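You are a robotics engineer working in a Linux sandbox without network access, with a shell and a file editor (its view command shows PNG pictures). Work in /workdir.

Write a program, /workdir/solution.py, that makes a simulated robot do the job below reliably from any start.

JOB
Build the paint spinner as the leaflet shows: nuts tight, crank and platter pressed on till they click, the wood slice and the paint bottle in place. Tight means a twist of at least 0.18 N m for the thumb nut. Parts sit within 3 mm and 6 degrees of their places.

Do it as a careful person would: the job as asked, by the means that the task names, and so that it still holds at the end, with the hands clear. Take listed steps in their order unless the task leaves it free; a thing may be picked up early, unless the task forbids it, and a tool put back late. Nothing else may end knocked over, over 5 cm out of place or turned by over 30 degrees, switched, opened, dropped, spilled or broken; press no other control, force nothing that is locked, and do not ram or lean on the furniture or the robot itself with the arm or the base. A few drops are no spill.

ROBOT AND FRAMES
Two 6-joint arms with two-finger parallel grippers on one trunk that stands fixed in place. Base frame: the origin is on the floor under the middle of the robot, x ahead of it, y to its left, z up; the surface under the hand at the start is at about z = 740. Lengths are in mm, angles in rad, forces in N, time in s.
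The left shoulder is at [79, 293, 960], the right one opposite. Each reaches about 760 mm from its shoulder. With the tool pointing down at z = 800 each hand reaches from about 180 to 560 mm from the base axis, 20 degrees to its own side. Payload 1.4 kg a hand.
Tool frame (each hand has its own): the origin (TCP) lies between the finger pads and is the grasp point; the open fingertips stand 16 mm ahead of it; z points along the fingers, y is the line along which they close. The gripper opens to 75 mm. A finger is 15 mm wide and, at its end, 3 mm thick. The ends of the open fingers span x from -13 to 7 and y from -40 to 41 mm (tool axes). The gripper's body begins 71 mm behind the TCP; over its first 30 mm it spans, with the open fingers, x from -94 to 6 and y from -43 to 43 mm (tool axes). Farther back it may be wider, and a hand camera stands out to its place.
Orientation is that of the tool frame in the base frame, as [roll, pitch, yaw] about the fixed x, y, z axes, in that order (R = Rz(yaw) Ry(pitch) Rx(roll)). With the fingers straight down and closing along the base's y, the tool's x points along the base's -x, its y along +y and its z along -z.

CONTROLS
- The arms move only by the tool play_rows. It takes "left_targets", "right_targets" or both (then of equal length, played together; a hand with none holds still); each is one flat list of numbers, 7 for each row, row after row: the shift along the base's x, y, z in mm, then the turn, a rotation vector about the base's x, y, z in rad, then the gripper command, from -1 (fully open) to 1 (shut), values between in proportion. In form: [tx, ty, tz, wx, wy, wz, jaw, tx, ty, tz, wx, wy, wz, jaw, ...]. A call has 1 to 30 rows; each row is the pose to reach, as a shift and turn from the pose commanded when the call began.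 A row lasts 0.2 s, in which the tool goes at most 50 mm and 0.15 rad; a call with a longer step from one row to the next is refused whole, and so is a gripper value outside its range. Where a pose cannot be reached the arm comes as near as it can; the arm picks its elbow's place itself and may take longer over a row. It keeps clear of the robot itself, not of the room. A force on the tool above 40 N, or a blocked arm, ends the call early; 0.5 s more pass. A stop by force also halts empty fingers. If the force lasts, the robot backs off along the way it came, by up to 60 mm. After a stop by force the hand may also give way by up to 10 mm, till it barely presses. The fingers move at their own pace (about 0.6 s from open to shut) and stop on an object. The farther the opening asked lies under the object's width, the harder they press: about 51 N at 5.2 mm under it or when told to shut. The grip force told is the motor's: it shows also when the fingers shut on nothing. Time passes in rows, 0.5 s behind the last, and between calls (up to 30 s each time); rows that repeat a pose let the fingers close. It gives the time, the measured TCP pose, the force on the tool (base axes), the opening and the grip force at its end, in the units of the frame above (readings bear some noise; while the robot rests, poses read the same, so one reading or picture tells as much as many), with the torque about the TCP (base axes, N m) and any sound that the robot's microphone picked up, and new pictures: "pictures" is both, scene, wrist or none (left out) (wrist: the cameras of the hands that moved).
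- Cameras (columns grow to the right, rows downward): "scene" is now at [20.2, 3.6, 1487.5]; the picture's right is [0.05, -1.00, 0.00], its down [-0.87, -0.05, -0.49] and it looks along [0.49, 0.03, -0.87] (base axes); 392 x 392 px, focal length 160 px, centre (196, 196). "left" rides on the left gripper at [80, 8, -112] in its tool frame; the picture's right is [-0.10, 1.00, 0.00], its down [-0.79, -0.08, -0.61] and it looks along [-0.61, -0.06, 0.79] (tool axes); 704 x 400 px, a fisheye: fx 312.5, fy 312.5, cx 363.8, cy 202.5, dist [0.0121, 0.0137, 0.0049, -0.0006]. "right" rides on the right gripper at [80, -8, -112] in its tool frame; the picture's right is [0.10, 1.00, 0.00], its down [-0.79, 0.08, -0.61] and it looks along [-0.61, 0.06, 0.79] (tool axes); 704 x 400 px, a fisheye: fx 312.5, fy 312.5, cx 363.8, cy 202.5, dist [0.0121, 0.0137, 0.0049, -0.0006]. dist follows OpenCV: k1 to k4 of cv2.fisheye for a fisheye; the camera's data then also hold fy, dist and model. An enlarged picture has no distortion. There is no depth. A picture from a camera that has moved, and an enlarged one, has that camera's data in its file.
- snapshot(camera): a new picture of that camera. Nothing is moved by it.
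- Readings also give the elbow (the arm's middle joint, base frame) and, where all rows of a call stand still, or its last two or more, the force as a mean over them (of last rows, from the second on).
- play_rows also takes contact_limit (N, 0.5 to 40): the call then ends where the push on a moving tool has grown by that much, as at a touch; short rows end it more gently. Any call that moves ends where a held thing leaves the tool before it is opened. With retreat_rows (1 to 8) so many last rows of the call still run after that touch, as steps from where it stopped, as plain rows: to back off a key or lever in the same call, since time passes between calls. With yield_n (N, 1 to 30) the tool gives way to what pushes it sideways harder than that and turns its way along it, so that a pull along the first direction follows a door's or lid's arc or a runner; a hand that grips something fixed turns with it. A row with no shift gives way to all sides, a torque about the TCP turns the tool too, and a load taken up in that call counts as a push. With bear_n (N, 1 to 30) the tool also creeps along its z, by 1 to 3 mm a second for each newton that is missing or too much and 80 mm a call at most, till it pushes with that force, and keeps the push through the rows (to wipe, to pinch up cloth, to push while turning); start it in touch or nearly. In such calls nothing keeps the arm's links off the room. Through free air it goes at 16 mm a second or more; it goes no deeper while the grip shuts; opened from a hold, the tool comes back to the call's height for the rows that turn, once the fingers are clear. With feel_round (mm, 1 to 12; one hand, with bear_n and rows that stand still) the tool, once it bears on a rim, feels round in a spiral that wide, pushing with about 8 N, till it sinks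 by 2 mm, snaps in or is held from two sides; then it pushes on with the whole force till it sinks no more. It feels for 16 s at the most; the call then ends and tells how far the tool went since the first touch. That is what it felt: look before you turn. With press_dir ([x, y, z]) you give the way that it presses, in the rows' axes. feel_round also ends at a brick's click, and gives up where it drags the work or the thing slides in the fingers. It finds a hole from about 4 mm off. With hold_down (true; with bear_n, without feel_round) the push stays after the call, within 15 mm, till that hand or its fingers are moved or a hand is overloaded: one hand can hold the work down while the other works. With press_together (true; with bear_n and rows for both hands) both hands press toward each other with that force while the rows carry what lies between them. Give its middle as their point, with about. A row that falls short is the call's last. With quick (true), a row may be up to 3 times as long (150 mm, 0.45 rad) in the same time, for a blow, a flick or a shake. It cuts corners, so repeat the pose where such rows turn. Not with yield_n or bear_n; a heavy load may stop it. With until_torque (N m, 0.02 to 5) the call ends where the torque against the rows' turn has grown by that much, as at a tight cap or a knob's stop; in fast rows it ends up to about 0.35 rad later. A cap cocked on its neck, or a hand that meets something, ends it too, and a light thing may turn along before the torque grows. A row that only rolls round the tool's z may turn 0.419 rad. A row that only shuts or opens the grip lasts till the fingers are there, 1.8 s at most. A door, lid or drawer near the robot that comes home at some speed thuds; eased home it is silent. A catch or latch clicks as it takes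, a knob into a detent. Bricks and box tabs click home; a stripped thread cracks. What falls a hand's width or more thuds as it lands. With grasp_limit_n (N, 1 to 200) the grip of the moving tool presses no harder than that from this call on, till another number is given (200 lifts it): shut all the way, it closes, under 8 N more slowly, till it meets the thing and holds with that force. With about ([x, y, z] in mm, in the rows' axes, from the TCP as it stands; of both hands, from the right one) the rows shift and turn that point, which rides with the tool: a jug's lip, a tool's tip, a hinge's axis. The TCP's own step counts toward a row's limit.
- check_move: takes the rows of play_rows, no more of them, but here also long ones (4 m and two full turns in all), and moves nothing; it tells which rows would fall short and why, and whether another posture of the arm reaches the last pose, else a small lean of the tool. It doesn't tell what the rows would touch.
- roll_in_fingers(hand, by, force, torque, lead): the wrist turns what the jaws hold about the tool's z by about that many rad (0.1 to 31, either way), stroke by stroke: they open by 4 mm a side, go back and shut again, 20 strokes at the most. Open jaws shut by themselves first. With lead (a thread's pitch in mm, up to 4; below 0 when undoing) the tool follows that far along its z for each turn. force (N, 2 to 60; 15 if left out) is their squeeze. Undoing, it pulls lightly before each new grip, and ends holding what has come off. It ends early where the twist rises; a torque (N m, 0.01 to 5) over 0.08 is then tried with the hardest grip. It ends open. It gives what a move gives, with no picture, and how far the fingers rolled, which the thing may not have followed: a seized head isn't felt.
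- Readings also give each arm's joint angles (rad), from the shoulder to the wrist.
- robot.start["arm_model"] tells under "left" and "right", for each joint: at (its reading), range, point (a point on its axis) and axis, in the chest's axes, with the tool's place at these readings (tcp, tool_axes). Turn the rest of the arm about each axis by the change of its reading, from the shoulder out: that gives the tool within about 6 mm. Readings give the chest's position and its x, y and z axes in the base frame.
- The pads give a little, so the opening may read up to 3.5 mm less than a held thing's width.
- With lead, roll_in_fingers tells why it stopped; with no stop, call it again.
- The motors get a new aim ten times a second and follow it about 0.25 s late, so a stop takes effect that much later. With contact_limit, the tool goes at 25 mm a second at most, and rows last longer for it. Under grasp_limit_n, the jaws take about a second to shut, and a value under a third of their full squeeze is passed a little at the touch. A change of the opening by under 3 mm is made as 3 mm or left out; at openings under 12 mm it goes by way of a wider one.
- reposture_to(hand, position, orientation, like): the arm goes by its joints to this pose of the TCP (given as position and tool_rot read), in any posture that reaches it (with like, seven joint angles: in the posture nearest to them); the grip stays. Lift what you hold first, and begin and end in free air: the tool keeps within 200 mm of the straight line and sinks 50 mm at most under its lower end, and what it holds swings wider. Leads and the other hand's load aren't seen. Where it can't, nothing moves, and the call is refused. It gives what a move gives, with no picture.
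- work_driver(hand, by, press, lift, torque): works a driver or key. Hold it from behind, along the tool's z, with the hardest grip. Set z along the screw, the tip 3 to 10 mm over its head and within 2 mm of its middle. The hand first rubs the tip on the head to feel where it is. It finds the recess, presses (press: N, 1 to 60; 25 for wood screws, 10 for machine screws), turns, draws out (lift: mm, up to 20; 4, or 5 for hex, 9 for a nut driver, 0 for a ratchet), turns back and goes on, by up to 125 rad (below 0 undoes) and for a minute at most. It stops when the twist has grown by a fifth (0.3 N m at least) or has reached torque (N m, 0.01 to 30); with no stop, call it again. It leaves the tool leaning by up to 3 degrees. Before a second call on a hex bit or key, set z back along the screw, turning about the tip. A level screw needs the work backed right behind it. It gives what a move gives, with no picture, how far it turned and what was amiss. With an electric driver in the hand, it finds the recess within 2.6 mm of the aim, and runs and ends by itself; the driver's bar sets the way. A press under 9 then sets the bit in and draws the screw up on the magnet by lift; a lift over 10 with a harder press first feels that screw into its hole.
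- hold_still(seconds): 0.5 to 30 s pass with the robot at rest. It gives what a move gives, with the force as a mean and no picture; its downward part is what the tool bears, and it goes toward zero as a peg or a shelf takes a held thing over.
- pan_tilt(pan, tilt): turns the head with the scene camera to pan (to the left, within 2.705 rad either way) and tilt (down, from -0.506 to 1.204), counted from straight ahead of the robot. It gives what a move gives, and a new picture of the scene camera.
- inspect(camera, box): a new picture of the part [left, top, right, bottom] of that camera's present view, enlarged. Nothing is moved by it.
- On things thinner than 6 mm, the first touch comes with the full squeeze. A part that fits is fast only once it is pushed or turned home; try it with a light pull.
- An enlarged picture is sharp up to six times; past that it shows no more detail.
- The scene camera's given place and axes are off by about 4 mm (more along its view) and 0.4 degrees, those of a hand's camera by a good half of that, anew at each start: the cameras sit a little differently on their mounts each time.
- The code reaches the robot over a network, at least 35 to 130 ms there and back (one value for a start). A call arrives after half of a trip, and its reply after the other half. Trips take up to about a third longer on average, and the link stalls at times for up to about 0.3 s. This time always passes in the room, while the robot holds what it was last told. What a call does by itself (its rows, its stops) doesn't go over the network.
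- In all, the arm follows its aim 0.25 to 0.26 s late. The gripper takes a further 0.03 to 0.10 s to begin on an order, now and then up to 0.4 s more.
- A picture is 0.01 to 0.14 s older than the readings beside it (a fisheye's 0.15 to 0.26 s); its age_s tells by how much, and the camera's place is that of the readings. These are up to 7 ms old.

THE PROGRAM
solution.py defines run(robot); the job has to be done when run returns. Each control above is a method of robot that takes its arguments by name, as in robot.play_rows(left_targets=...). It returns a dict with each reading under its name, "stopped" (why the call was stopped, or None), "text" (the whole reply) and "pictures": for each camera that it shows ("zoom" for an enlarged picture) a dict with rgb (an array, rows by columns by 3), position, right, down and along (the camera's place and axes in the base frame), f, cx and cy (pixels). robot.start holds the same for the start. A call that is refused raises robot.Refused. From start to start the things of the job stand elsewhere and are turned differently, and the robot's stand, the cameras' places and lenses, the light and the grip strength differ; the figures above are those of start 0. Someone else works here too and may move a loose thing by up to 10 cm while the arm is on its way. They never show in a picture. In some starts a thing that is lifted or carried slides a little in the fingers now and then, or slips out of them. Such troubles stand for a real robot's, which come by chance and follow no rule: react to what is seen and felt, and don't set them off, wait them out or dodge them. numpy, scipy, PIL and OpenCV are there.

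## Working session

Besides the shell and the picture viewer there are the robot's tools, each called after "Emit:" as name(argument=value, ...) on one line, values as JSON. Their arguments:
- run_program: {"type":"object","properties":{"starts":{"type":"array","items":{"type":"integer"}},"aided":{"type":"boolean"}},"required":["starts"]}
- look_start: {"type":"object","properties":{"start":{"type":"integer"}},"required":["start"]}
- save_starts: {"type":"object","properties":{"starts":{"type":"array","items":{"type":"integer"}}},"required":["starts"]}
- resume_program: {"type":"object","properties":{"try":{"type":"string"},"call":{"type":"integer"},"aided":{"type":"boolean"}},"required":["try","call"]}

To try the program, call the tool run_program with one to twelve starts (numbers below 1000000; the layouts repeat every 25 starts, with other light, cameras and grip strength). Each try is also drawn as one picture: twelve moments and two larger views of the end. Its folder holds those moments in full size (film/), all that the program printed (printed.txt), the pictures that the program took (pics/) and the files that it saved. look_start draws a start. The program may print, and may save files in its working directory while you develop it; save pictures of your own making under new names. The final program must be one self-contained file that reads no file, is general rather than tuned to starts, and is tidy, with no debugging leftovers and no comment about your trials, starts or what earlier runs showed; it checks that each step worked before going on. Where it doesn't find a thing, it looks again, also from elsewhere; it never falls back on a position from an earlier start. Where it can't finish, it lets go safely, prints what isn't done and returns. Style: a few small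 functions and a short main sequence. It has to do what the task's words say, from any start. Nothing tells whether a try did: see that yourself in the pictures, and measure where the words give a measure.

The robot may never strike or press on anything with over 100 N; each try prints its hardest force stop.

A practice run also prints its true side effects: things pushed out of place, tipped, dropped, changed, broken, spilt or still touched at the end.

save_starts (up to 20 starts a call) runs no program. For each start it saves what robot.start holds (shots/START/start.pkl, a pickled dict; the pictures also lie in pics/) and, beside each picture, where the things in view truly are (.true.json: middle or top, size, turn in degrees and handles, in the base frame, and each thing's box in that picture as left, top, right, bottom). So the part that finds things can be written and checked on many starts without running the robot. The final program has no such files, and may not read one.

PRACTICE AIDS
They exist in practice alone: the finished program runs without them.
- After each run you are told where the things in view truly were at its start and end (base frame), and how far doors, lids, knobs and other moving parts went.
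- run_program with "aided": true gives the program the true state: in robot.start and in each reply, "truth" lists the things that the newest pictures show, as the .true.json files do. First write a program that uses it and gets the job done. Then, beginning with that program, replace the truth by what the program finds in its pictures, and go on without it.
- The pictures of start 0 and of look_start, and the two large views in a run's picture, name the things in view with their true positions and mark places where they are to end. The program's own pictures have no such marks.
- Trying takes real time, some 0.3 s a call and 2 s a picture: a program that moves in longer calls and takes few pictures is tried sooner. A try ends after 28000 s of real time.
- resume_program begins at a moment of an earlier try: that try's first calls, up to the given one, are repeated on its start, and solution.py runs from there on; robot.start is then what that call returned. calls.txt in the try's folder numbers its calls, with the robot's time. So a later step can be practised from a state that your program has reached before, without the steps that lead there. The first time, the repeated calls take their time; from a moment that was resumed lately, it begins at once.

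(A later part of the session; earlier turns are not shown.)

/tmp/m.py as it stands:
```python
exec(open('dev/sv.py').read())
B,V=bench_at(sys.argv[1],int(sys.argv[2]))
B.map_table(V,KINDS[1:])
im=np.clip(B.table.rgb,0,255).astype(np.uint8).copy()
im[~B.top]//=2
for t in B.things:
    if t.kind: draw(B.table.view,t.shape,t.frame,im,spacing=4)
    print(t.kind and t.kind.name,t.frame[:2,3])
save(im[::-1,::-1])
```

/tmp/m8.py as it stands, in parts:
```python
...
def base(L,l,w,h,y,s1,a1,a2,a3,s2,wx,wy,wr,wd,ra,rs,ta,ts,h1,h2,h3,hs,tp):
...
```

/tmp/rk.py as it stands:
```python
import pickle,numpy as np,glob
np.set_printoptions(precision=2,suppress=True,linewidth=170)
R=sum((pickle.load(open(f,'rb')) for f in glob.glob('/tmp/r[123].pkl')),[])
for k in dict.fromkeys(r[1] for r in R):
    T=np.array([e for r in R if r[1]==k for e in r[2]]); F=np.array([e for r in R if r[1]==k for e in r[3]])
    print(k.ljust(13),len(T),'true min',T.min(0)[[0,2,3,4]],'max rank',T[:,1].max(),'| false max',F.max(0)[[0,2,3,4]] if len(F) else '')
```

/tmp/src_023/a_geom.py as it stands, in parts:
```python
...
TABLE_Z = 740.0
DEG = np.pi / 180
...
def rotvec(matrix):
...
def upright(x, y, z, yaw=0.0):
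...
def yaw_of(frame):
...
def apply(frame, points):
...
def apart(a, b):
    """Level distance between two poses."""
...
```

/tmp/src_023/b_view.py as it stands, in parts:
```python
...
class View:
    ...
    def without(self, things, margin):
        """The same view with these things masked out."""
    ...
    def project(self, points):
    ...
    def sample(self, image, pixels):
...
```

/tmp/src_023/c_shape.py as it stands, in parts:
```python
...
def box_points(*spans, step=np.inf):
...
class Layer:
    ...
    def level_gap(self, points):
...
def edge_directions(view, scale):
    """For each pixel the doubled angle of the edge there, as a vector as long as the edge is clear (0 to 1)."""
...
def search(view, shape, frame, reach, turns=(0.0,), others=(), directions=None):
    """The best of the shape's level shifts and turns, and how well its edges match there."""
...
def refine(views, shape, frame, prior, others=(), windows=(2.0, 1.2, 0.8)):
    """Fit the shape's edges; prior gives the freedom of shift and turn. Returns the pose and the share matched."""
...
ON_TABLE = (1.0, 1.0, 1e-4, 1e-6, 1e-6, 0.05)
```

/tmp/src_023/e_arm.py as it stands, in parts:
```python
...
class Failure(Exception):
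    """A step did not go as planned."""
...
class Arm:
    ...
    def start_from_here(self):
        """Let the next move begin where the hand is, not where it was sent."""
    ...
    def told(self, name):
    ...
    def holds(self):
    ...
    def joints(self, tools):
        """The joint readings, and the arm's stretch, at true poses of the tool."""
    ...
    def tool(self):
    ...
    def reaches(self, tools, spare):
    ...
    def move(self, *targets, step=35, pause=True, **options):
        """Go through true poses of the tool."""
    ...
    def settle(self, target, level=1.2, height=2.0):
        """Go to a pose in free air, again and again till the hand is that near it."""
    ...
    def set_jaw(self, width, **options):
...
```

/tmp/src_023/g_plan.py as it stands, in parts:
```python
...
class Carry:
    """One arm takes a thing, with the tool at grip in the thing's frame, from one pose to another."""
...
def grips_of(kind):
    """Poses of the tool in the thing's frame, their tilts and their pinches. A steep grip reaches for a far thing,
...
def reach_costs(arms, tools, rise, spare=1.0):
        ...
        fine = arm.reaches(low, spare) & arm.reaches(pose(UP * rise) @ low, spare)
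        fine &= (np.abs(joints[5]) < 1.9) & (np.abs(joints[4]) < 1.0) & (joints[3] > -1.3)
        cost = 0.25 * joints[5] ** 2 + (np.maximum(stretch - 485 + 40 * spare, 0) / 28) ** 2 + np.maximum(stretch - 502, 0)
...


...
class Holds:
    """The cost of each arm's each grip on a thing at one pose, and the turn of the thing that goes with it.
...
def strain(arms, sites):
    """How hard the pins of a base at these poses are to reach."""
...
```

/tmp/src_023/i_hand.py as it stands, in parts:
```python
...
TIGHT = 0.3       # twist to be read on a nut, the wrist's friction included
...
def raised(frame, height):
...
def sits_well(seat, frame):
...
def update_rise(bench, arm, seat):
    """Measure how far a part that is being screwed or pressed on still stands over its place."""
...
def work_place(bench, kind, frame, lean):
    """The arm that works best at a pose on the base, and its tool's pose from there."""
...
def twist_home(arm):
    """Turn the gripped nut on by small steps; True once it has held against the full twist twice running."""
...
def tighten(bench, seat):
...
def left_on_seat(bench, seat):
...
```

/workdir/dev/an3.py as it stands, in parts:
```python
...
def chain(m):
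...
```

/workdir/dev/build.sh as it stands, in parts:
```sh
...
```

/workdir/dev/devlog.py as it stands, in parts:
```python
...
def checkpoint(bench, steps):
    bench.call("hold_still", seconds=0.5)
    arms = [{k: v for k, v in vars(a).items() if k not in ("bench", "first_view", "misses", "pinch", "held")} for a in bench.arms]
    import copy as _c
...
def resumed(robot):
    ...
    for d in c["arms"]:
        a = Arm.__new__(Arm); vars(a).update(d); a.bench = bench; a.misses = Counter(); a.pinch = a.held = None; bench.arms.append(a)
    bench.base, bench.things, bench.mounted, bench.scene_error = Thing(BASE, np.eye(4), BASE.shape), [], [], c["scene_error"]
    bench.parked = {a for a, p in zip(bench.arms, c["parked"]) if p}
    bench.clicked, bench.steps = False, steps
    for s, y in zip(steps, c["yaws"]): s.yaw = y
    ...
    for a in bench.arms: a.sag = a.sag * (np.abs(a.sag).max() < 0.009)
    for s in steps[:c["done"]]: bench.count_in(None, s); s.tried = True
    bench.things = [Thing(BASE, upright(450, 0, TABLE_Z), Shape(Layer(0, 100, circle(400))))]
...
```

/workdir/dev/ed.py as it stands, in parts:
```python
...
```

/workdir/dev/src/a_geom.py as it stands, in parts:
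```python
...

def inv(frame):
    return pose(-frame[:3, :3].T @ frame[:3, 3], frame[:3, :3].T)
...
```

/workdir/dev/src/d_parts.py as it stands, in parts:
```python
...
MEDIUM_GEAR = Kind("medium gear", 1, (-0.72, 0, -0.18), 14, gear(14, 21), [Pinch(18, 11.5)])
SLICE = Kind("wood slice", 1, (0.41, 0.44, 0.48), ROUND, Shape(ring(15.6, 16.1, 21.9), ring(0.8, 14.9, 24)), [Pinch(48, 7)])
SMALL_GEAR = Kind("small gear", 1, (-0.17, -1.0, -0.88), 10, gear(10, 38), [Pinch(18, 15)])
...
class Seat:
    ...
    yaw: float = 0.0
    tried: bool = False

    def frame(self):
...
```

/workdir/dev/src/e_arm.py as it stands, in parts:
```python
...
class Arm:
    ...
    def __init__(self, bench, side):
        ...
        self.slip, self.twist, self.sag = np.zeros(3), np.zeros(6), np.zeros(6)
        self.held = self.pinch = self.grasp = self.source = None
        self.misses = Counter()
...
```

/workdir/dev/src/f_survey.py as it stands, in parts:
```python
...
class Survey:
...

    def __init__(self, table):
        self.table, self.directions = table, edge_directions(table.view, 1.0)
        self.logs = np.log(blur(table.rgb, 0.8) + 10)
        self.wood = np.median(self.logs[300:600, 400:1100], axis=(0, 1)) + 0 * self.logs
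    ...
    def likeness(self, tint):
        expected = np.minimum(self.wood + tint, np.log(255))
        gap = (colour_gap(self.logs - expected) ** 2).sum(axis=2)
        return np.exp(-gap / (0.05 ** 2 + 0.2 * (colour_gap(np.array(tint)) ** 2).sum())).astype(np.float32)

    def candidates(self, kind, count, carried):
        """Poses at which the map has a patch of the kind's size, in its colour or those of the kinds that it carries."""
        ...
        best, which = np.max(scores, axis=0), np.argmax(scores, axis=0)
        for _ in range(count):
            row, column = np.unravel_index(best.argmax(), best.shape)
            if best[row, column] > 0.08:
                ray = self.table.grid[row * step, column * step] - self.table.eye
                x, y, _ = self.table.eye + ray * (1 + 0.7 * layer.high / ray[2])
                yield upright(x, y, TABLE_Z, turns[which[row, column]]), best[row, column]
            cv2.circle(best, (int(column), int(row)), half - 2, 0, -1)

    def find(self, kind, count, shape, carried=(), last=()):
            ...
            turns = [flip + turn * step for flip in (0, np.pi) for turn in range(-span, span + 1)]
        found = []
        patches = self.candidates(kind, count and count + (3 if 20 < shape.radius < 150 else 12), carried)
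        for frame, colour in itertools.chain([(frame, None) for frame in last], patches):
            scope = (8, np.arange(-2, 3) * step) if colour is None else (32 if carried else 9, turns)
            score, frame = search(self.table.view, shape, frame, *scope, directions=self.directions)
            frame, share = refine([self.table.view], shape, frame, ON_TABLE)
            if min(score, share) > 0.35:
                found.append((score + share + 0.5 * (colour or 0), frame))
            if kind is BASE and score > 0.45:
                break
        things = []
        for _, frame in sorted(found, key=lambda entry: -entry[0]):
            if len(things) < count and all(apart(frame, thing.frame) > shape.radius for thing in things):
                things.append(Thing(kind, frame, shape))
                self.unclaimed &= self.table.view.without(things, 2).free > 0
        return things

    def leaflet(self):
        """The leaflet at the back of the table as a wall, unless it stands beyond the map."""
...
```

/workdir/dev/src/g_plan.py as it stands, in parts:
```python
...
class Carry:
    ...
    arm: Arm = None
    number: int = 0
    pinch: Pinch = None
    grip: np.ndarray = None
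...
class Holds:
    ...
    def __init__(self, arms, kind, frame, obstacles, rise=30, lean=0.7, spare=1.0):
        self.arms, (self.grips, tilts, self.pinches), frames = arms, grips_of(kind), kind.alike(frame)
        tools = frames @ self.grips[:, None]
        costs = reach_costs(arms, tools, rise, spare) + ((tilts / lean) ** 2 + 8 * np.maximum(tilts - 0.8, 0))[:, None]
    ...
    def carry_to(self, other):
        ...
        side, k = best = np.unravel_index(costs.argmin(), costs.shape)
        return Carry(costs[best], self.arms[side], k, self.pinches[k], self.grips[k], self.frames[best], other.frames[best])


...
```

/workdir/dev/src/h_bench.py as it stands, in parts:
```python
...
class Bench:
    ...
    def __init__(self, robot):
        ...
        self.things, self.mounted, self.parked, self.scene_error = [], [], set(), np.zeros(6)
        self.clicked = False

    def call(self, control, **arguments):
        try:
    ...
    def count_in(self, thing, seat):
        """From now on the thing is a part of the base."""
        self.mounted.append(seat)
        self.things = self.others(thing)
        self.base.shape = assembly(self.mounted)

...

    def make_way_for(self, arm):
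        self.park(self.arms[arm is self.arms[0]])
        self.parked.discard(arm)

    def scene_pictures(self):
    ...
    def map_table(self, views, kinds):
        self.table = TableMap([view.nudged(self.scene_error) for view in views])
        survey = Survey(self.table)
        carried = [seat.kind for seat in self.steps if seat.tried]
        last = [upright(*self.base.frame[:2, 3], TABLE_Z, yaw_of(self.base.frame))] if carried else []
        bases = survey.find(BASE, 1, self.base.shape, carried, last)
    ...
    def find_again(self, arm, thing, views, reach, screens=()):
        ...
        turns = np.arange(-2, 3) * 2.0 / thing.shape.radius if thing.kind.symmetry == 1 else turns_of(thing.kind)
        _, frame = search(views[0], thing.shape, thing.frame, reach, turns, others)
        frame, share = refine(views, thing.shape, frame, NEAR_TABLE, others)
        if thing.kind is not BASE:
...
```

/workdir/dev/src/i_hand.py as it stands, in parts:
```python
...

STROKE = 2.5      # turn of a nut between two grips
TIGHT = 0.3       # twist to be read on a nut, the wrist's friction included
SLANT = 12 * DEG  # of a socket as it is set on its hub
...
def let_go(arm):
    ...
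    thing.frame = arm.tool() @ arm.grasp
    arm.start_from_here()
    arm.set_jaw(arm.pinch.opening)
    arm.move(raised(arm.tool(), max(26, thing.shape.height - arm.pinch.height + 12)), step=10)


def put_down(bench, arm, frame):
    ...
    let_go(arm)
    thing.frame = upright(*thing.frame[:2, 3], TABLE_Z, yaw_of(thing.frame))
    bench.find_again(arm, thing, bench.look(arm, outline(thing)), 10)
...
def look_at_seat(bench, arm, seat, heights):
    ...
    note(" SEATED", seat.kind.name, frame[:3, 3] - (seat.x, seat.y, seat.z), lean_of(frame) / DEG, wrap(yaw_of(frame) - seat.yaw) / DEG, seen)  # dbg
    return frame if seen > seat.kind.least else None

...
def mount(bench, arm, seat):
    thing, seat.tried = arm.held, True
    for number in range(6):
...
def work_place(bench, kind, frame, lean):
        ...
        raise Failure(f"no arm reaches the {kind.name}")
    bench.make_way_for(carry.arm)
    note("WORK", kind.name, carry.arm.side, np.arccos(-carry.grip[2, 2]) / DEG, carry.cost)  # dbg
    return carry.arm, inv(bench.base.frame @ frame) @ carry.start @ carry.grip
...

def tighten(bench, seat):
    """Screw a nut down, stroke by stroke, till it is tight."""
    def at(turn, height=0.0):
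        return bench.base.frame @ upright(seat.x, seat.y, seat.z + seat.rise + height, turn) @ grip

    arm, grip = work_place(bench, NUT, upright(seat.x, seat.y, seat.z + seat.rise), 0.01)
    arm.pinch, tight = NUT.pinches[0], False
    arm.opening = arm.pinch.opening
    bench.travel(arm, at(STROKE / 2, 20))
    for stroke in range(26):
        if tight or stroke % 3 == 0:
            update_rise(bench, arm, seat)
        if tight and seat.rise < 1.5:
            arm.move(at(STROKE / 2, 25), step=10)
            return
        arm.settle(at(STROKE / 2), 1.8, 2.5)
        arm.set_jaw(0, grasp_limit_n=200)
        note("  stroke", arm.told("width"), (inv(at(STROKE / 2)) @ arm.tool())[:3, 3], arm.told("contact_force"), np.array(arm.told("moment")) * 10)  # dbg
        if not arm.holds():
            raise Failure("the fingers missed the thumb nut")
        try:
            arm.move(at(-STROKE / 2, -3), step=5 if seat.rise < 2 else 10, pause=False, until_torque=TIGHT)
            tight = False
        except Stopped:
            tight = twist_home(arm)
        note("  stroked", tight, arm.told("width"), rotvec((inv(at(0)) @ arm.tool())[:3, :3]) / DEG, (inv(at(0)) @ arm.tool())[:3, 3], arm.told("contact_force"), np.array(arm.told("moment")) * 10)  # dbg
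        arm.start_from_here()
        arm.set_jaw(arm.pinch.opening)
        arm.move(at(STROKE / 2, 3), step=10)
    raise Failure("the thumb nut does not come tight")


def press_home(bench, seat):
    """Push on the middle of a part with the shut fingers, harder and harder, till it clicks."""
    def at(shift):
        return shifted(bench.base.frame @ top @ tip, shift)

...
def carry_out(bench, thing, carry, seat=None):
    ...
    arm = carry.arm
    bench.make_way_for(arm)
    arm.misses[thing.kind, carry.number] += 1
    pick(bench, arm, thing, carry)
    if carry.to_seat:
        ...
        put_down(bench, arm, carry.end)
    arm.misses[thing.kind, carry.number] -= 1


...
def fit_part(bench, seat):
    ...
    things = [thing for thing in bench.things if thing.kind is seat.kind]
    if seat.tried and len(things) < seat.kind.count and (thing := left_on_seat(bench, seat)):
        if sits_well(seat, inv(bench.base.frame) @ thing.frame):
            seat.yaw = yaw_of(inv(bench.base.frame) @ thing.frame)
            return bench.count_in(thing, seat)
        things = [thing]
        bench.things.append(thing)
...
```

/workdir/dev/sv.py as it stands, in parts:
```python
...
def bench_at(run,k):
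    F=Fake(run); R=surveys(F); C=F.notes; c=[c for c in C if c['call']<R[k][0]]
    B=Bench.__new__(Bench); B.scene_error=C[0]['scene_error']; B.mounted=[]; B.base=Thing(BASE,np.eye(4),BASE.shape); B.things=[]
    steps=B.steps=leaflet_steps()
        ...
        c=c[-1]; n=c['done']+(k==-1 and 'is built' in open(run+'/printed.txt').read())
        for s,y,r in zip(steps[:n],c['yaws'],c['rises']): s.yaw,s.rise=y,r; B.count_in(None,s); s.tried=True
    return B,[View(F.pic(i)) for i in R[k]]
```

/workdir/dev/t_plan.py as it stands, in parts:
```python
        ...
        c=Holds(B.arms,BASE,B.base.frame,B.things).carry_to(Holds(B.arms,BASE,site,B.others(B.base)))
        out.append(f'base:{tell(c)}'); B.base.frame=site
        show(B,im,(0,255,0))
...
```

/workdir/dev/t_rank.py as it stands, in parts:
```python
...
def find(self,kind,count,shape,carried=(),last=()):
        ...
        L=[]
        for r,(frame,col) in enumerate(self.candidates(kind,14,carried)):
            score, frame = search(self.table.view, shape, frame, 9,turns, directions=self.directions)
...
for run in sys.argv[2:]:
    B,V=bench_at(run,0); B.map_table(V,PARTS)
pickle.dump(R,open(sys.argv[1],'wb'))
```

View /tmp/o.png

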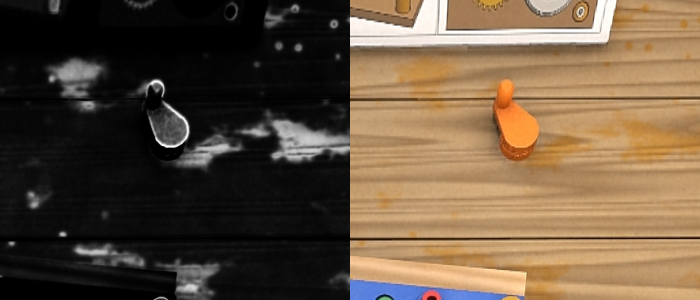

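```bash
cd /workdir; cat > dev/t_tint.py <<'E'
exec(open('dev/sv.py').read())
R=[]
for run in sys.argv[2:]:
    try: B,V=bench_at(run,0)
    except Exception as e: continue
    B.map_table(V,PARTS); S=Survey(B.table)
    if '174' in run: B.things.append(Thing(CRANK,upright(605,-157.5,TABLE_Z,34.6*DEG),CRANK.shape))
    for t in B.things:
        if not t.kind: continue
        L=t.shape.layers[0]; P=box_points(*zip(L.hull.min(0)[:2],L.hull.max(0)[:2]),(L.high,L.high),step=max(1,t.shape.radius/15))[::2]; P=P[L.level_gap(P)<-1]
        if t.kind is BOTTLE: P[:,2]=30
        px=B.table.view.project(apply(t.frame,P))[None]
        R.append((run,t.kind.name,np.median(B.table.view.sample(S.logs,px)[0],0),np.median(B.table.view.sample(S.wood,px)[0],0),np.median(B.table.view.sample(S.likeness(t.kind.tint),px))))
pickle.dump(R,open(sys.argv[1],'wb'))
E
(python3 dev/t_tint.py /tmp/t1.pkl runs/023_* & python3 dev/t_tint.py /tmp/t2.pkl runs/020_* runs/018_*; wait) 2>&1 | tail -5
python3 - <<'E'
exec(open('dev/lib.py').read())
R=sum((pickle.load(open(f,'rb')) for f in glob.glob('/tmp/t[12].pkl')),[])
for k in KINDS:
    T=np.array([r[2]-r[3] for r in R if r[1]==k.name]); Lk=np.array([r[4] for r in R if r[1]==k.name])
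    print(k.name.ljust(13),len(T),k.tint,'med',np.median(T,0),'sd gap',colour_gap(T).std(0),'like',np.percentile(Lk,[0,10,50]))
for r in R:
    if r[1]=='crank': print(r[0],np.exp(r[2]).round()-10,np.exp(r[3]).round()-10,r[2]-r[3],round(r[4],2))
E
```

```text
base          20 (0.27, 0.27, 0.3) med [0.2  0.21 0.23] sd gap [0.01 0.   0.01] like [0.1  0.58 0.69]
cover         20 (-0.56, -0.07, 0.72) med [-0.53 -0.05  0.73] sd gap [0.02 0.03 0.03] like [0.92 0.96 0.98]
splash guard  20 (0.11, 0.29, 0.58) med [0.4  0.59 0.91] sd gap [0.04 0.01 0.01] like [0.17 0.19 0.32]
large gear    20 (0.31, 0.29, -0.7) med [ 0.4   0.39 -0.57] sd gap [0.02 0.02 0.06] like [0.84 0.87 0.93]
platter       20 (-0.86, 0.13, 0.5) med [-0.78  0.12  0.48] sd gap [0.03 0.05 0.01] like [0.77 0.9  0.93]
medium gear   20 (-0.72, 0, -0.18) med [-0.66  0.07 -0.11] sd gap [0.02 0.02 0.02] like [0.86 0.91 0.94]
wood slice    20 (0.41, 0.44, 0.48) med [0.41 0.46 0.51] sd gap [0.02 0.01 0.01] like [0.49 0.71 0.95]
small gear    20 (-0.17, -1.0, -0.88) med [-0.03 -0.94 -0.79] sd gap [0.06 0.08 0.04] like [0.59 0.73 0.83]
crank         20 (0.44, 0.11, -0.18) med [ 0.44  0.12 -0.18] sd gap [0.02 0.03 0.1 ] like [0.19 0.42 0.83]
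paint bottle  20 (0.19, 0.07, -1.35) med [ 0.23  0.16 -1.52] sd gap [0.05 0.02 0.18] like [0.37 0.44 0.62]
thumb nut     40 (0.1, 0.05, -0.55) med [ 0.22  0.17 -0.39] sd gap [0.1  0.01 0.02] like [0.21 0.62 0.83]
washer        60 (0.32, 0.5, 0.8) med [0.45 0.64 0.95] sd gap [0.03 0.01 0.01] like [0.68 0.74 0.83]
sleeve        40 (-1.2, -1.05, -0.73) med [-0.81 -0.61 -0.28] sd gap [0.04 0.01 0.01] like [0.24 0.37 0.49]
runs/023_start155 [226. 128.  71.] [138. 110.  75.] [ 0.47  0.13 -0.05] 0.68
runs/023_start157 [233. 131.  64.] [147. 118.  85.] [ 0.44  0.09 -0.26] 0.9
runs/023_start158 [245. 139.  72.] [150. 121.  87.] [ 0.47  0.13 -0.16] 0.96
runs/023_start163 [249. 150.  82.] [157. 132.  96.] [ 0.44  0.12 -0.15] 0.96
runs/023_start166 [251. 162.  99.] [165. 136. 101.] [ 0.4   0.16 -0.02] 0.69
runs/023_start167 [269. 155.  79.] [163. 132.  96.] [ 0.48  0.15 -0.18] 0.88
runs/023_start168 [202. 114.  54.] [119.  97.  67.] [ 0.49  0.15 -0.18] 0.9
runs/023_start169 [285. 160.  72.] [179. 145. 103.] [ 0.45  0.1  -0.32] 0.35
runs/023_start170 [258. 145.  70.] [149. 121.  86.] [ 0.52  0.17 -0.18] 0.84
runs/023_start171 [233. 129.  57.] [150. 119.  84.] [ 0.42  0.07 -0.34] 0.65
runs/023_start173 [273. 160.  95.] [172. 136.  95.] [0.44 0.15 0.  ] 0.52
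runs/023_start174 [277. 167.  66.] [198. 155. 106.] [ 0.32  0.07 -0.42] 0.19
runs/018_start100 [229. 126.  49.] [143. 116.  78.] [ 0.44  0.08 -0.4 ] 0.43
runs/018_start103 [234. 139.  69.] [148. 125.  92.] [ 0.44  0.1  -0.26] 0.87
runs/018_start106 [249. 144.  66.] [152. 125.  84.] [ 0.47  0.13 -0.22] 0.87
runs/018_start107 [212. 117.  55.] [132. 107.  77.] [ 0.45  0.08 -0.29] 0.82
runs/018_start109 [237. 144.  77.] [152. 127.  90.] [ 0.42  0.11 -0.13] 0.92
runs/018_start110 [252. 144.  64.] [161. 130.  91.] [ 0.42  0.1  -0.31] 0.7
runs/018_start112 [247. 154.  84.] [160. 134.  96.] [ 0.42  0.13 -0.11] 0.91
runs/018_start115 [234. 132.  71.] [146. 115.  79.] [ 0.45  0.12 -0.09] 0.81
```

```bash
cd /workdir; python3 - <<'E'
exec(open('dev/ed.py').read())
rep('''        expected = np.minimum(self.wood + tint, np.log(255))
        gap = (colour_gap(self.logs - expected) ** 2).sum(axis=2)
        return np.exp(-gap / (0.05 ** 2 + 0.2 * (colour_gap(np.array(tint)) ** 2).sum())).astype(np.float32)
''','''        """How near each pixel comes to a colour, give or take some gloss on a strong one."""
        gaps, gloss = [], 25 * np.ptp(tint)
        for extra in (-gloss, 0, gloss):
            expected = np.log(np.clip(np.exp(self.wood + np.float32(tint)) + extra, 15, 265), dtype=np.float32)
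            gaps.append((colour_gap(self.logs - expected) ** 2).sum(axis=2))
        return np.exp(-np.min(gaps, axis=0) / np.float32(0.05 ** 2 + 0.2 * (colour_gap(np.array(tint)) ** 2).sum()))
''')
rep('def candidates(self, kind, count, carried):','def candidates(self, kind, carried):')
rep('''        for _ in range(count):
            row, column = np.unravel_index(best.argmax(), best.shape)
            if best[row, column] > 0.08:
                ray = self.table.grid[row * step, column * step] - self.table.eye
                x, y, _ = self.table.eye + ray * (1 + 0.7 * layer.high / ray[2])
                yield upright(x, y, TABLE_Z, turns[which[row, column]]), best[row, column]
''','''        while best.max() > 0.06:
            row, column = np.unravel_index(best.argmax(), best.shape)
            ray = self.table.grid[row * step, column * step] - self.table.eye
            x, y, _ = self.table.eye + ray * (1 + 0.7 * layer.high / ray[2])
            yield upright(x, y, TABLE_Z, turns[which[row, column]]), best[row, column]
''')
redef('''        found = []
        patches = self.candidates''','''    def leaflet(self):''','''        found = []
        patches = itertools.islice(self.candidates(kind, carried), 25)
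        for frame, colour in itertools.chain([(frame, None) for frame in last], patches) if count else ():
            scope = (8, np.arange(-2, 3) * step) if colour is None else (32 if carried else 9, turns)
            score, frame = search(self.table.view, shape, frame, *scope, directions=self.directions)
            frame, share = refine([self.table.view], shape, frame, ON_TABLE)
            if min(score, share) > 0.35 and not any(apart(frame, spot) < 5 for spot in self.phantoms):
                found.append((score + share + 0.5 * (colour or 0), frame))
                found = [entry for entry in found
                         if not any(other[0] > entry[0] and apart(other[1], entry[1]) < shape.radius for other in found)]
                if score > 0.45 if kind is BASE else sum(entry[0] > 1.45 for entry in found) >= count:
                    break
        things = [Thing(kind, frame, shape) for _, frame in sorted(found, key=lambda entry: -entry[0])[:count]]
        self.unclaimed &= self.table.view.without(things, 2).free > 0
        return things

''')
rep('''    def __init__(self, table):
        self.table, self.directions = table, edge_directions(table.view, 1.0)
''','''    def __init__(self, table, phantoms):
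        self.table, self.directions, self.phantoms = table, edge_directions(table.view, 1.0), phantoms
''')
rep('survey = Survey(self.table)','survey = Survey(self.table, [])')
E
sed -i 's/Survey(B.table)/Survey(B.table,[])/' dev/*.py /tmp/m2.py; sed -i 's/self.candidates(kind,14,carried)/itertools.islice(self.candidates(kind,carried),14)/' dev/t_rank.py; sed -i "s/B,V=bench_at(run,0); B.map_table(V,PARTS)/\n    try: B,V=bench_at(run,0)\n    except IndexError: continue\n    B.map_table(V,PARTS)/" dev/t_rank.py; sed -i 's/KINDS\[1:\]/PARTS/' /tmp/m.py;  (python3 dev/t_rank.py /tmp/r1.pkl runs/023_* & python3 dev/t_rank.py /tmp/r2.pkl runs/020_* runs/018_*; wait) 2>&1 | tail -5; rm -f /tmp/r3.pkl; python3 /tmp/rk.py
```

```text
splash guard  20 true min [1.39 0.49 0.54 0.57] max rank 0.0 | false max [0.91 0.36 0.29 0.52]
cover         20 true min [2.01 0.72 0.85 0.78] max rank 0.0 | false max [1.16 0.38 0.38 0.59]
large gear    20 true min [1.64 0.7  0.48 0.77] max rank 0.0 | false max [0.63 0.17 0.09 0.49]
platter       20 true min [1.91 0.74 0.77 0.74] max rank 0.0 | false max [0.96 0.16 0.24 0.65]
medium gear   20 true min [1.58 0.65 0.47 0.77] max rank 0.0 | false max [0.65 0.09 0.09 0.51]
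wood slice    20 true min [1.9  0.7  0.78 0.71] max rank 0.0 | false max [0.81 0.09 0.22 0.56]
small gear    20 true min [1.55 0.53 0.48 0.75] max rank 0.0 | false max [0.83 0.33 0.22 0.57]
crank         20 true min [1.59 0.48 0.6  0.69] max rank 0.0 | false max [0.96 0.46 0.3  0.61]
paint bottle  20 true min [1.46 0.27 0.58 0.7 ] max rank 10.0 | false max [1.16 0.54 0.32 0.58]
thumb nut     40 true min [1.72 0.33 0.64 0.71] max rank 3.0 | false max [0.98 0.41 0.27 0.62]
washer        60 true min [1.83 0.55 0.81 0.67] max rank 2.0 | false max [0.8  0.13 0.23 0.56]
sleeve        40 true min [1.76 0.58 0.73 0.7 ] max rank 1.0 | false max [1.05 0.27 0.38 0.64]
```

```bash
cd /workdir; sed -i 's/Survey(B.table,\[\])/Survey(B.table)/' dev/*.py /tmp/m2.py; python3 - <<'E'
exec(open('dev/ed.py').read())
rep('''    def __init__(self, table, phantoms):
        self.table, self.directions, self.phantoms = table, edge_directions(table.view, 1.0), phantoms
''','''    def __init__(self, table):
        self.table, self.directions = table, edge_directions(table.view, 1.0)
''')
rep('survey = Survey(self.table, [])','survey = Survey(self.table)')
rep(' and not any(apart(frame, spot) < 5 for spot in self.phantoms)','')
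rep('entry[0] > 1.45','entry[0] > 1.35')
# stroke range
rep('STROKE = 2.5      # turn of a nut between two grips\n','')
redef('def tighten(bench, seat):','def press_home','''def tighten(bench, seat):
    """Screw a nut down, stroke by stroke, till it is tight."""
    def at(turn, height=0.0):
        return bench.base.frame @ upright(seat.x, seat.y, seat.z + seat.rise + height, turn) @ grip

    arm, grip = work_place(bench, NUT, upright(seat.x, seat.y, seat.z + seat.rise), 0.01)
    turns = np.linspace(1.4, -1.3, 28) - arm.joints(at(0))[0][5]
    barred = np.flatnonzero(~arm.reaches(np.array([at(turn, 3) for turn in turns]), 0.5))
    first, last = max(np.split(turns, barred), key=len)[[1, -1]]
    arm.pinch, tight = NUT.pinches[0], False
    arm.opening = arm.pinch.opening
    bench.travel(arm, at(first, 20))
    for stroke in range(26):
        if tight or stroke % 3 == 0:
            update_rise(bench, arm, seat)
        if tight and seat.rise < 2:
            arm.move(at(first, 25), step=10)
            return
        arm.settle(at(first), 1.8, 2.5)
        arm.set_jaw(0, grasp_limit_n=200)
        note("  stroke", arm.told("width"), (inv(at(first)) @ arm.tool())[:3, 3], arm.told("contact_force"), np.array(arm.told("moment")) * 10)  # dbg
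        if not arm.holds():
            raise Failure("the fingers missed the thumb nut")
        try:
            arm.move(at(last, -3), step=5 if seat.rise < 2 else 10, pause=False, until_torque=TIGHT)
            tight = False
        except Stopped:
            tight = twist_home(arm)
        note("  stroked", tight, arm.told("width"), rotvec((inv(at(0)) @ arm.tool())[:3, :3]) / DEG, (inv(at(0)) @ arm.tool())[:3, 3], arm.told("contact_force"), np.array(arm.told("moment")) * 10)  # dbg
        arm.start_from_here()
        arm.set_jaw(arm.pinch.opening)
        arm.move(at(first, 3), step=10)
    raise Failure("the thumb nut does not come tight")


''')
rep('(np.abs(joints[5]) < 1.9)','(np.abs(joints[5]) < 1.92 - 0.25 * spare)')
rep('''        _, frame = search(views[0], thing.shape, thing.frame, reach, turns, others)
''','''        _, frame = search(views[0], thing.shape, on_table(thing.frame) if thing.kind is BASE else thing.frame, reach, turns, others)
''')
rep('''def inv(frame):''','''def on_table(frame):
    return upright(*frame[:2, 3], TABLE_Z, yaw_of(frame))


def inv(frame):''')
rep('upright(*self.base.frame[:2, 3], TABLE_Z, yaw_of(self.base.frame))','on_table(self.base.frame)')
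rep('upright(*thing.frame[:2, 3], TABLE_Z, yaw_of(thing.frame))','on_table(thing.frame)')
rep('[Pinch(48, 7)]','[Pinch(48, 9)]')
rep('''    arm.start_from_here()
    arm.set_jaw(arm.pinch.opening)
    arm.move(raised(arm.tool(), max(26,''','''    arm.start_from_here()
    arm.move(raised(arm.tool(), -3))
    arm.set_jaw(arm.pinch.opening)
    arm.move(raised(arm.tool(), max(26,''')
E
sed -n '/^def plan_site/,$p' dev/src/g_plan.py; grep -h "SEATED thumb" runs/0[12]*/notes.txt | awk '{s=$0; sub(/.*\[/,"",s); split(s,b,"]"); n=split(b[1],a," "); split(b[2],c," "); if (a[3]>5 || c[1]>2.5) print a[3], c[1]}' | sort -k2 -n | tail -8;  python3 dev/shots.py runs/023_start155 488,494 z 2
```

```text
def plan_site(bench):
    """Where the base is best built on: where it stands, or near by once some things are out of the way."""
    base = bench.base.frame
    sites = table_poses(base[0, 3] + np.arange(-240, 1, 10), base[1, 3] + np.arange(-160, 161, 20),
                        yaw_of(base) + np.arange(-9, 10) * 10 * DEG)
    sites = sites[(room_at(bench.table, bench.top, [], BASE.shape, sites) > 10) & (strain(bench.arms, sites) < 6)]
    corners = BASE.shape.layers[0].hull[::6]
    best = strain(bench.arms, base[None])[0], base
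    costs = [RELAY_COST + np.linalg.norm(apply(site, corners) - apply(base, corners), axis=1).max() / 80 for site in sites]
    for cost, k in sorted(zip(costs + strain(bench.arms, sites), range(len(sites))))[:400]:
        if cost < best[0]:
            cost += sum(RELAY_COST / 2 if thing.kind else np.inf for thing in in_the_way(bench, sites[k]))
            best = min(best, (cost, sites[k]), key=lambda entry: entry[0])
    return best[1]
6.8 1.39
5.1 1.40
6.4 1.42
5.6 1.53
6.1 1.56
12.7 1.58
6.9 1.64
1.3 5.01
```

View /tmp/o.png

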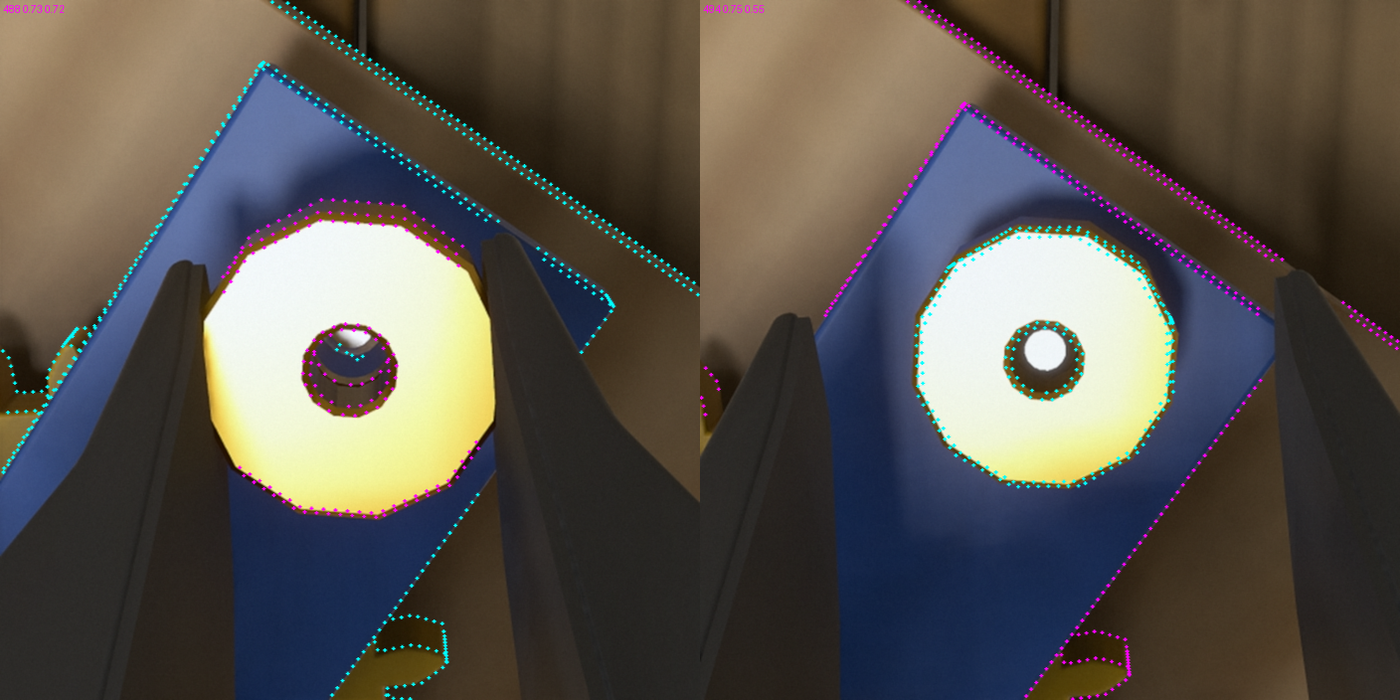

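```bash
cd /workdir; python3 - <<'E'
import glob,re,collections,numpy as np
np.set_printoptions(precision=2,suppress=True,linewidth=170)
D=collections.defaultdict(list); S=collections.defaultdict(list)
for f in glob.glob('runs/02[0-3]*/notes.txt'):
    for l in open(f):
        m=re.search(r'SEATED ([a-z ]+) \[(.*)\] (\S+) (\S+) (\S+)',l)
        if m: D[m[1]].append(float(m[5]))
        m=re.search(r'see ([a-z ]+) \[(.*)\] (\S+) ev(\S+) (\S+)',l)
        if m: S[m[1]].append((float(m[4]),float(m[5])))
for k,v in D.items(): print(k.ljust(14),len(v),np.sort(v)[:14])
for k,v in S.items(): v=np.array(v); print('see',k.ljust(14),len(v),np.sort(v[:,0])[:18])
E
```

```text
washer         64 [0.53 0.56 0.56 0.57 0.58 0.59 0.59 0.59 0.59 0.59 0.6  0.6  0.6  0.6 ]
large gear     20 [0.65 0.66 0.66 0.66 0.66 0.66 0.66 0.67 0.67 0.67 0.67 0.68 0.68 0.68]
medium gear    20 [0.52 0.54 0.55 0.55 0.55 0.56 0.57 0.57 0.57 0.57 0.57 0.58 0.59 0.59]
small gear     20 [0.55 0.57 0.57 0.57 0.57 0.58 0.58 0.58 0.58 0.58 0.59 0.6  0.61 0.62]
sleeve         37 [0.52 0.56 0.56 0.57 0.57 0.59 0.6  0.61 0.62 0.64 0.64 0.65 0.66 0.66]
cover          18 [0.48 0.49 0.49 0.5  0.5  0.5  0.51 0.51 0.52 0.52 0.53 0.54 0.56 0.57]
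thumb nut      252 [0.   0.   0.   0.   0.02 0.02 0.6  0.62 0.62 0.63 0.63 0.64 0.64 0.64]
crank          45 [0.08 0.12 0.13 0.14 0.14 0.14 0.15 0.16 0.24 0.56 0.57 0.57 0.57 0.58]
splash guard   12 [0.62 0.62 0.65 0.68 0.77 0.79 0.79 0.8  0.8  0.8  0.81 0.85]
platter        33 [0.63 0.67 0.67 0.67 0.67 0.68 0.68 0.68 0.69 0.69 0.69 0.69 0.69 0.69]
wood slice     11 [0.74 0.77 0.78 0.81 0.82 0.83 0.85 0.85 0.87 0.89 0.89]
paint bottle   15 [0.03 0.04 0.05 0.06 0.08 0.3  0.34 0.34 0.36 0.37 0.39 0.4  0.6  0.62]
see cover          128 [0.04 0.16 0.6  0.65 0.66 0.66 0.66 0.66 0.67 0.67 0.67 0.67 0.67 0.68 0.68 0.68 0.68 0.69]
see base           1433 [0.27 0.3  0.3  0.31 0.32 0.32 0.33 0.33 0.33 0.34 0.34 0.34 0.35 0.35 0.35 0.35 0.36 0.36]
see washer         224 [0.   0.   0.04 0.07 0.08 0.22 0.23 0.27 0.28 0.4  0.42 0.44 0.44 0.45 0.46 0.47 0.47 0.48]
see large gear     68 [0.57 0.57 0.6  0.62 0.65 0.65 0.66 0.67 0.67 0.67 0.67 0.68 0.68 0.68 0.68 0.68 0.68 0.68]
see medium gear    76 [0.44 0.46 0.47 0.49 0.49 0.51 0.52 0.52 0.53 0.53 0.53 0.54 0.54 0.54 0.54 0.54 0.54 0.55]
see small gear     78 [0.   0.36 0.44 0.46 0.49 0.51 0.51 0.51 0.52 0.53 0.53 0.54 0.54 0.54 0.54 0.55 0.56 0.57]
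see sleeve         237 [0.   0.27 0.35 0.36 0.36 0.39 0.41 0.44 0.45 0.45 0.46 0.46 0.46 0.48 0.48 0.48 0.48 0.48]
see thumb nut      128 [0.   0.   0.   0.   0.03 0.03 0.05 0.08 0.13 0.14 0.17 0.5  0.51 0.52 0.52 0.53 0.53 0.53]
see crank          91 [0.   0.06 0.07 0.07 0.29 0.31 0.34 0.36 0.38 0.39 0.39 0.39 0.39 0.46 0.48 0.48 0.48 0.48]
see splash guard   41 [0.02 0.6  0.63 0.65 0.66 0.67 0.67 0.68 0.69 0.69 0.72 0.72 0.72 0.73 0.73 0.74 0.77 0.78]
see platter        41 [0.22 0.47 0.56 0.58 0.61 0.61 0.63 0.65 0.65 0.65 0.67 0.67 0.67 0.67 0.68 0.69 0.69 0.7 ]
see wood slice     55 [0.48 0.61 0.61 0.62 0.62 0.63 0.63 0.63 0.64 0.64 0.65 0.66 0.66 0.66 0.66 0.66 0.67 0.67]
see paint bottle   45 [0.33 0.36 0.37 0.37 0.38 0.39 0.4  0.4  0.44 0.45 0.45 0.46 0.46 0.47 0.48 0.48 0.48 0.48]
```

```bash
cd /workdir; python3 - <<'E'
exec(open('dev/ed.py').read())
rep('''    number: int = 0
    pinch''','''    key: tuple = None
    pinch''')
rep('''        self.arms, (self.grips, tilts, self.pinches), frames = arms, grips_of(kind), kind.alike(frame)
''','''        self.arms, self.kind, (self.grips, tilts, self.pinches), frames = arms, kind, grips_of(kind), kind.alike(frame)
''')
rep('''        return Carry(costs[best], self.arms[side], k, self.pinches[k], self.grips[k], self.frames[best], other.frames[best])
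''','''        return Carry(costs[best], self.arms[side], (self.kind, k), self.pinches[k], self.grips[k],
                     self.frames[best], other.frames[best])
''')
rep('''    def make_way_for(self, arm):
        self.park(self.arms[arm is self.arms[0]])
        self.parked.discard(arm)
''','''    def make_way_for(self, carry):
        self.park(self.arms[carry.arm is self.arms[0]])
        self.parked.discard(carry.arm)
        carry.arm.last_grip = carry.key
''')
rep('    bench.make_way_for(carry.arm)\n','    bench.make_way_for(carry)\n')
rep('''    bench.make_way_for(arm)
    arm.misses[thing.kind, carry.number] += 1
''','''    bench.make_way_for(carry)
''')
rep('''    arm.misses[thing.kind, carry.number] -= 1
''','')
rep('self.held = self.pinch = self.grasp = self.source = None','self.held = self.pinch = self.grasp = self.source = self.last_grip = None')
rep('''        arm.start_from_here()
        arm.sag = arm.sag.clip(-0.004, 0.004)
        if arm.held and arm.holds():
''','''        arm.start_from_here()
        arm.misses[arm.last_grip] += 1
        arm.sag = arm.sag.clip(-0.004, 0.004)
        if arm.held and arm.holds():
            bench.doubtful = None
''')
rep('''    tried: bool = False
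''','')
rep('''        self.clicked = False

''','''        self.clicked, self.doubtful = False, None    # doubtful: a seat on which its part may have been left

''')
rep('''        self.mounted.append(seat)
        self.things = self.others(thing)
''','''        self.mounted.append(seat)
        self.things, self.doubtful = self.others(thing), None
''')
rep('carried = [seat.kind for seat in self.steps if seat.tried]','carried = [seat.kind for seat in self.steps if seat in self.mounted or seat is self.doubtful]')
rep('thing, seat.tried = arm.held, True','thing, bench.doubtful = arm.held, seat')
rep('''    if seat.tried and len(things) < seat.kind.count and (thing := left_on_seat(bench, seat)):
        if sits_well(seat, inv(bench.base.frame) @ thing.frame):
            seat.yaw = yaw_of(inv(bench.base.frame) @ thing.frame)
            return bench.count_in(thing, seat)
''','''    if (bench.doubtful or len(things) < bench.unfitted(seat.kind)) and (thing := left_on_seat(bench, seat)):
        if sits_well(seat, inv(bench.base.frame) @ thing.frame):
            seat.yaw = yaw_of(inv(bench.base.frame) @ thing.frame)
            bench.count_in(thing, seat)
            return bench.survey()
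''')
rep('return frame if seen > seat.kind.least else None','return frame if seen > (0.2 if seat.kind is BOTTLE else 0.36) else None')
rep('''def plan_site(bench):''','''def leaves_room(bench, site):
    """Whether a hand can set the sleeves, beside the gears, on a base at this site."""
    built = [Thing(BASE, site, assembly([seat for seat in bench.steps if seat.kind in GEARS]))]
    return all(np.isfinite(Holds(bench.arms, SLEEVE, site @ seat.frame(), built, 60, spare=1.8).costs[:, upright_grips]).any()
               for seat in bench.steps if seat.kind is SLEEVE)


def plan_site(bench):''')
rep('''    return all(np.isfinite(Holds(bench.arms, SLEEVE, site @ seat.frame(), built, 60, spare=1.8).costs[:, upright_grips]).any()
''','''    return all(Holds(bench.arms, SLEEVE, site @ seat.frame(), built, 60, 0.1, 1.8).costs.min() < 15
''')
rep('''    best = strain(bench.arms, base[None])[0], base
''','''    best = strain(bench.arms, base[None])[0] + 50 * (not leaves_room(bench, base)), base
''')
rep('''            best = min(best, (cost, sites[k]), key=lambda entry: entry[0])
''','''            if cost < best[0] and leaves_room(bench, sites[k]):
                best = cost, sites[k]
''')
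E
sed -i 's/; s.tried=True//' dev/sv.py; sed -i 's/; s.tried = True//; s/bench.clicked, bench.steps = False, steps/bench.clicked, bench.steps, bench.doubtful = False, steps, None/; s/"misses", "pinch", "held")/"misses", "pinch", "held", "last_grip")/; s/a.pinch = a.held = None/a.pinch = a.held = a.last_grip = None/' dev/devlog.py; sed -i 's/B.mounted=\[\];/B.mounted=[]; B.doubtful=None;/' dev/sv.py
sed -i "s/out.append(f'base:{tell(c)}'); B.base.frame=site/B.base.frame=site; out.append(f'base:{tell(c)}'+where(B.base))/" dev/t_plan.py
(SLIP=r python3 dev/t_plan.py 0 1 2 3 4 5 6 7 8 9 10 11 12 > /tmp/p1.txt & SLIP=r python3 dev/t_plan.py 13 14 15 16 17 18 19 20 21 22 23 24 > /tmp/p2.txt; wait); cat /tmp/p1.txt /tmp/p2.txt
```

```text
0 slips -1,-5: base:l20@440,37,81,r462 [24s]
1 slips 1,8: aside-cov:r0 base:l20@410,60,-89,r424 [14s]
2 slips -1,-10: aside-cov:l0 base:l20@406,91,-105,r404 cra:r30(14)>l0 [21s]
3 slips 24,-36: aside-cov:r0 base:l47@418,-63,-87,r429 [20s]
4 slips -11,-5: aside-cov:l0 base:r30@405,-15,-94,r447 [20s]
5 slips -13,-20: aside-cov:l0 base:l20@397,113,-122,r385 [23s]
6 slips 11,20: aside-cov:r0 base:l20@439,82,-101,r437 [32s]
7 slips -3,1: aside-cov:r0 base:l20@424,-32,-76,r452 [29s]
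8 slips -26,-20: aside-was:l0 aside-cov:l0 base:l30@388,85,-96,r392 was:l32(inf)@740,469,121,r700 gea:l61(17)>l0 [39s]
9 slips -13,0: aside-cov:r0 base:r10@395,-33,-97,r428 [17s]
10 slips -17,-12: aside-was:l10 aside-sle:l0 aside-sli:r0 base:r20@400,-30,-89,r434 [32s]
11 slips -3,15: base:l20@436,9,-83,r475 [18s]
12 slips -3,11: aside-cov:l10 base:r30@420,-15,-83,r459 [17s]
13 slips 21,-43: base:l10@415,38,-104,r441 [27s]
14 slips 6,-16: aside-cov:l12 base:l10@409,56,87,r425 [39s]
15 slips -22,-15: aside-cov:r20(20) base:l20@383,179,-88,r344 cov:r30(16)>l20 [17s]
16 slips -11,5: aside-cov:l0 base:r20@414,-25,-91,r448 [19s]
17 slips 11,1: aside-was:l20 aside-cov:l20 aside-bot:r0 base:r37@454,-29,-89,r478 sli:r55(15)>r10 [21s]
18 slips -9,-18: aside-cov:l0 base:r10@386,-76,-94,r395 [14s]
19 slips -8,10: base:l10@411,83,-92,r412 [22s]
20 slips -8,13: aside-cov:l0 base:l10@443,210,-100,r393 [31s]
21 slips 2,17: base:r20@430,-10,-89,r470 [9s]
22 slips -21,-19: aside-cov:l30(16) base:r30@409,-193,-62,r365 [33s]
23 slips 4,-0: aside-cov:l0 base:l20@406,133,46,r384 [29s]
24 slips 15,1: aside-cov:r0 base:r20@409,-13,-92,r451 [34s]
```

```bash
cd /workdir; dev/build.sh; rm -rf /tmp/src_024; cp -r dev/src /tmp/src_024
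```

```text
(no output)
```

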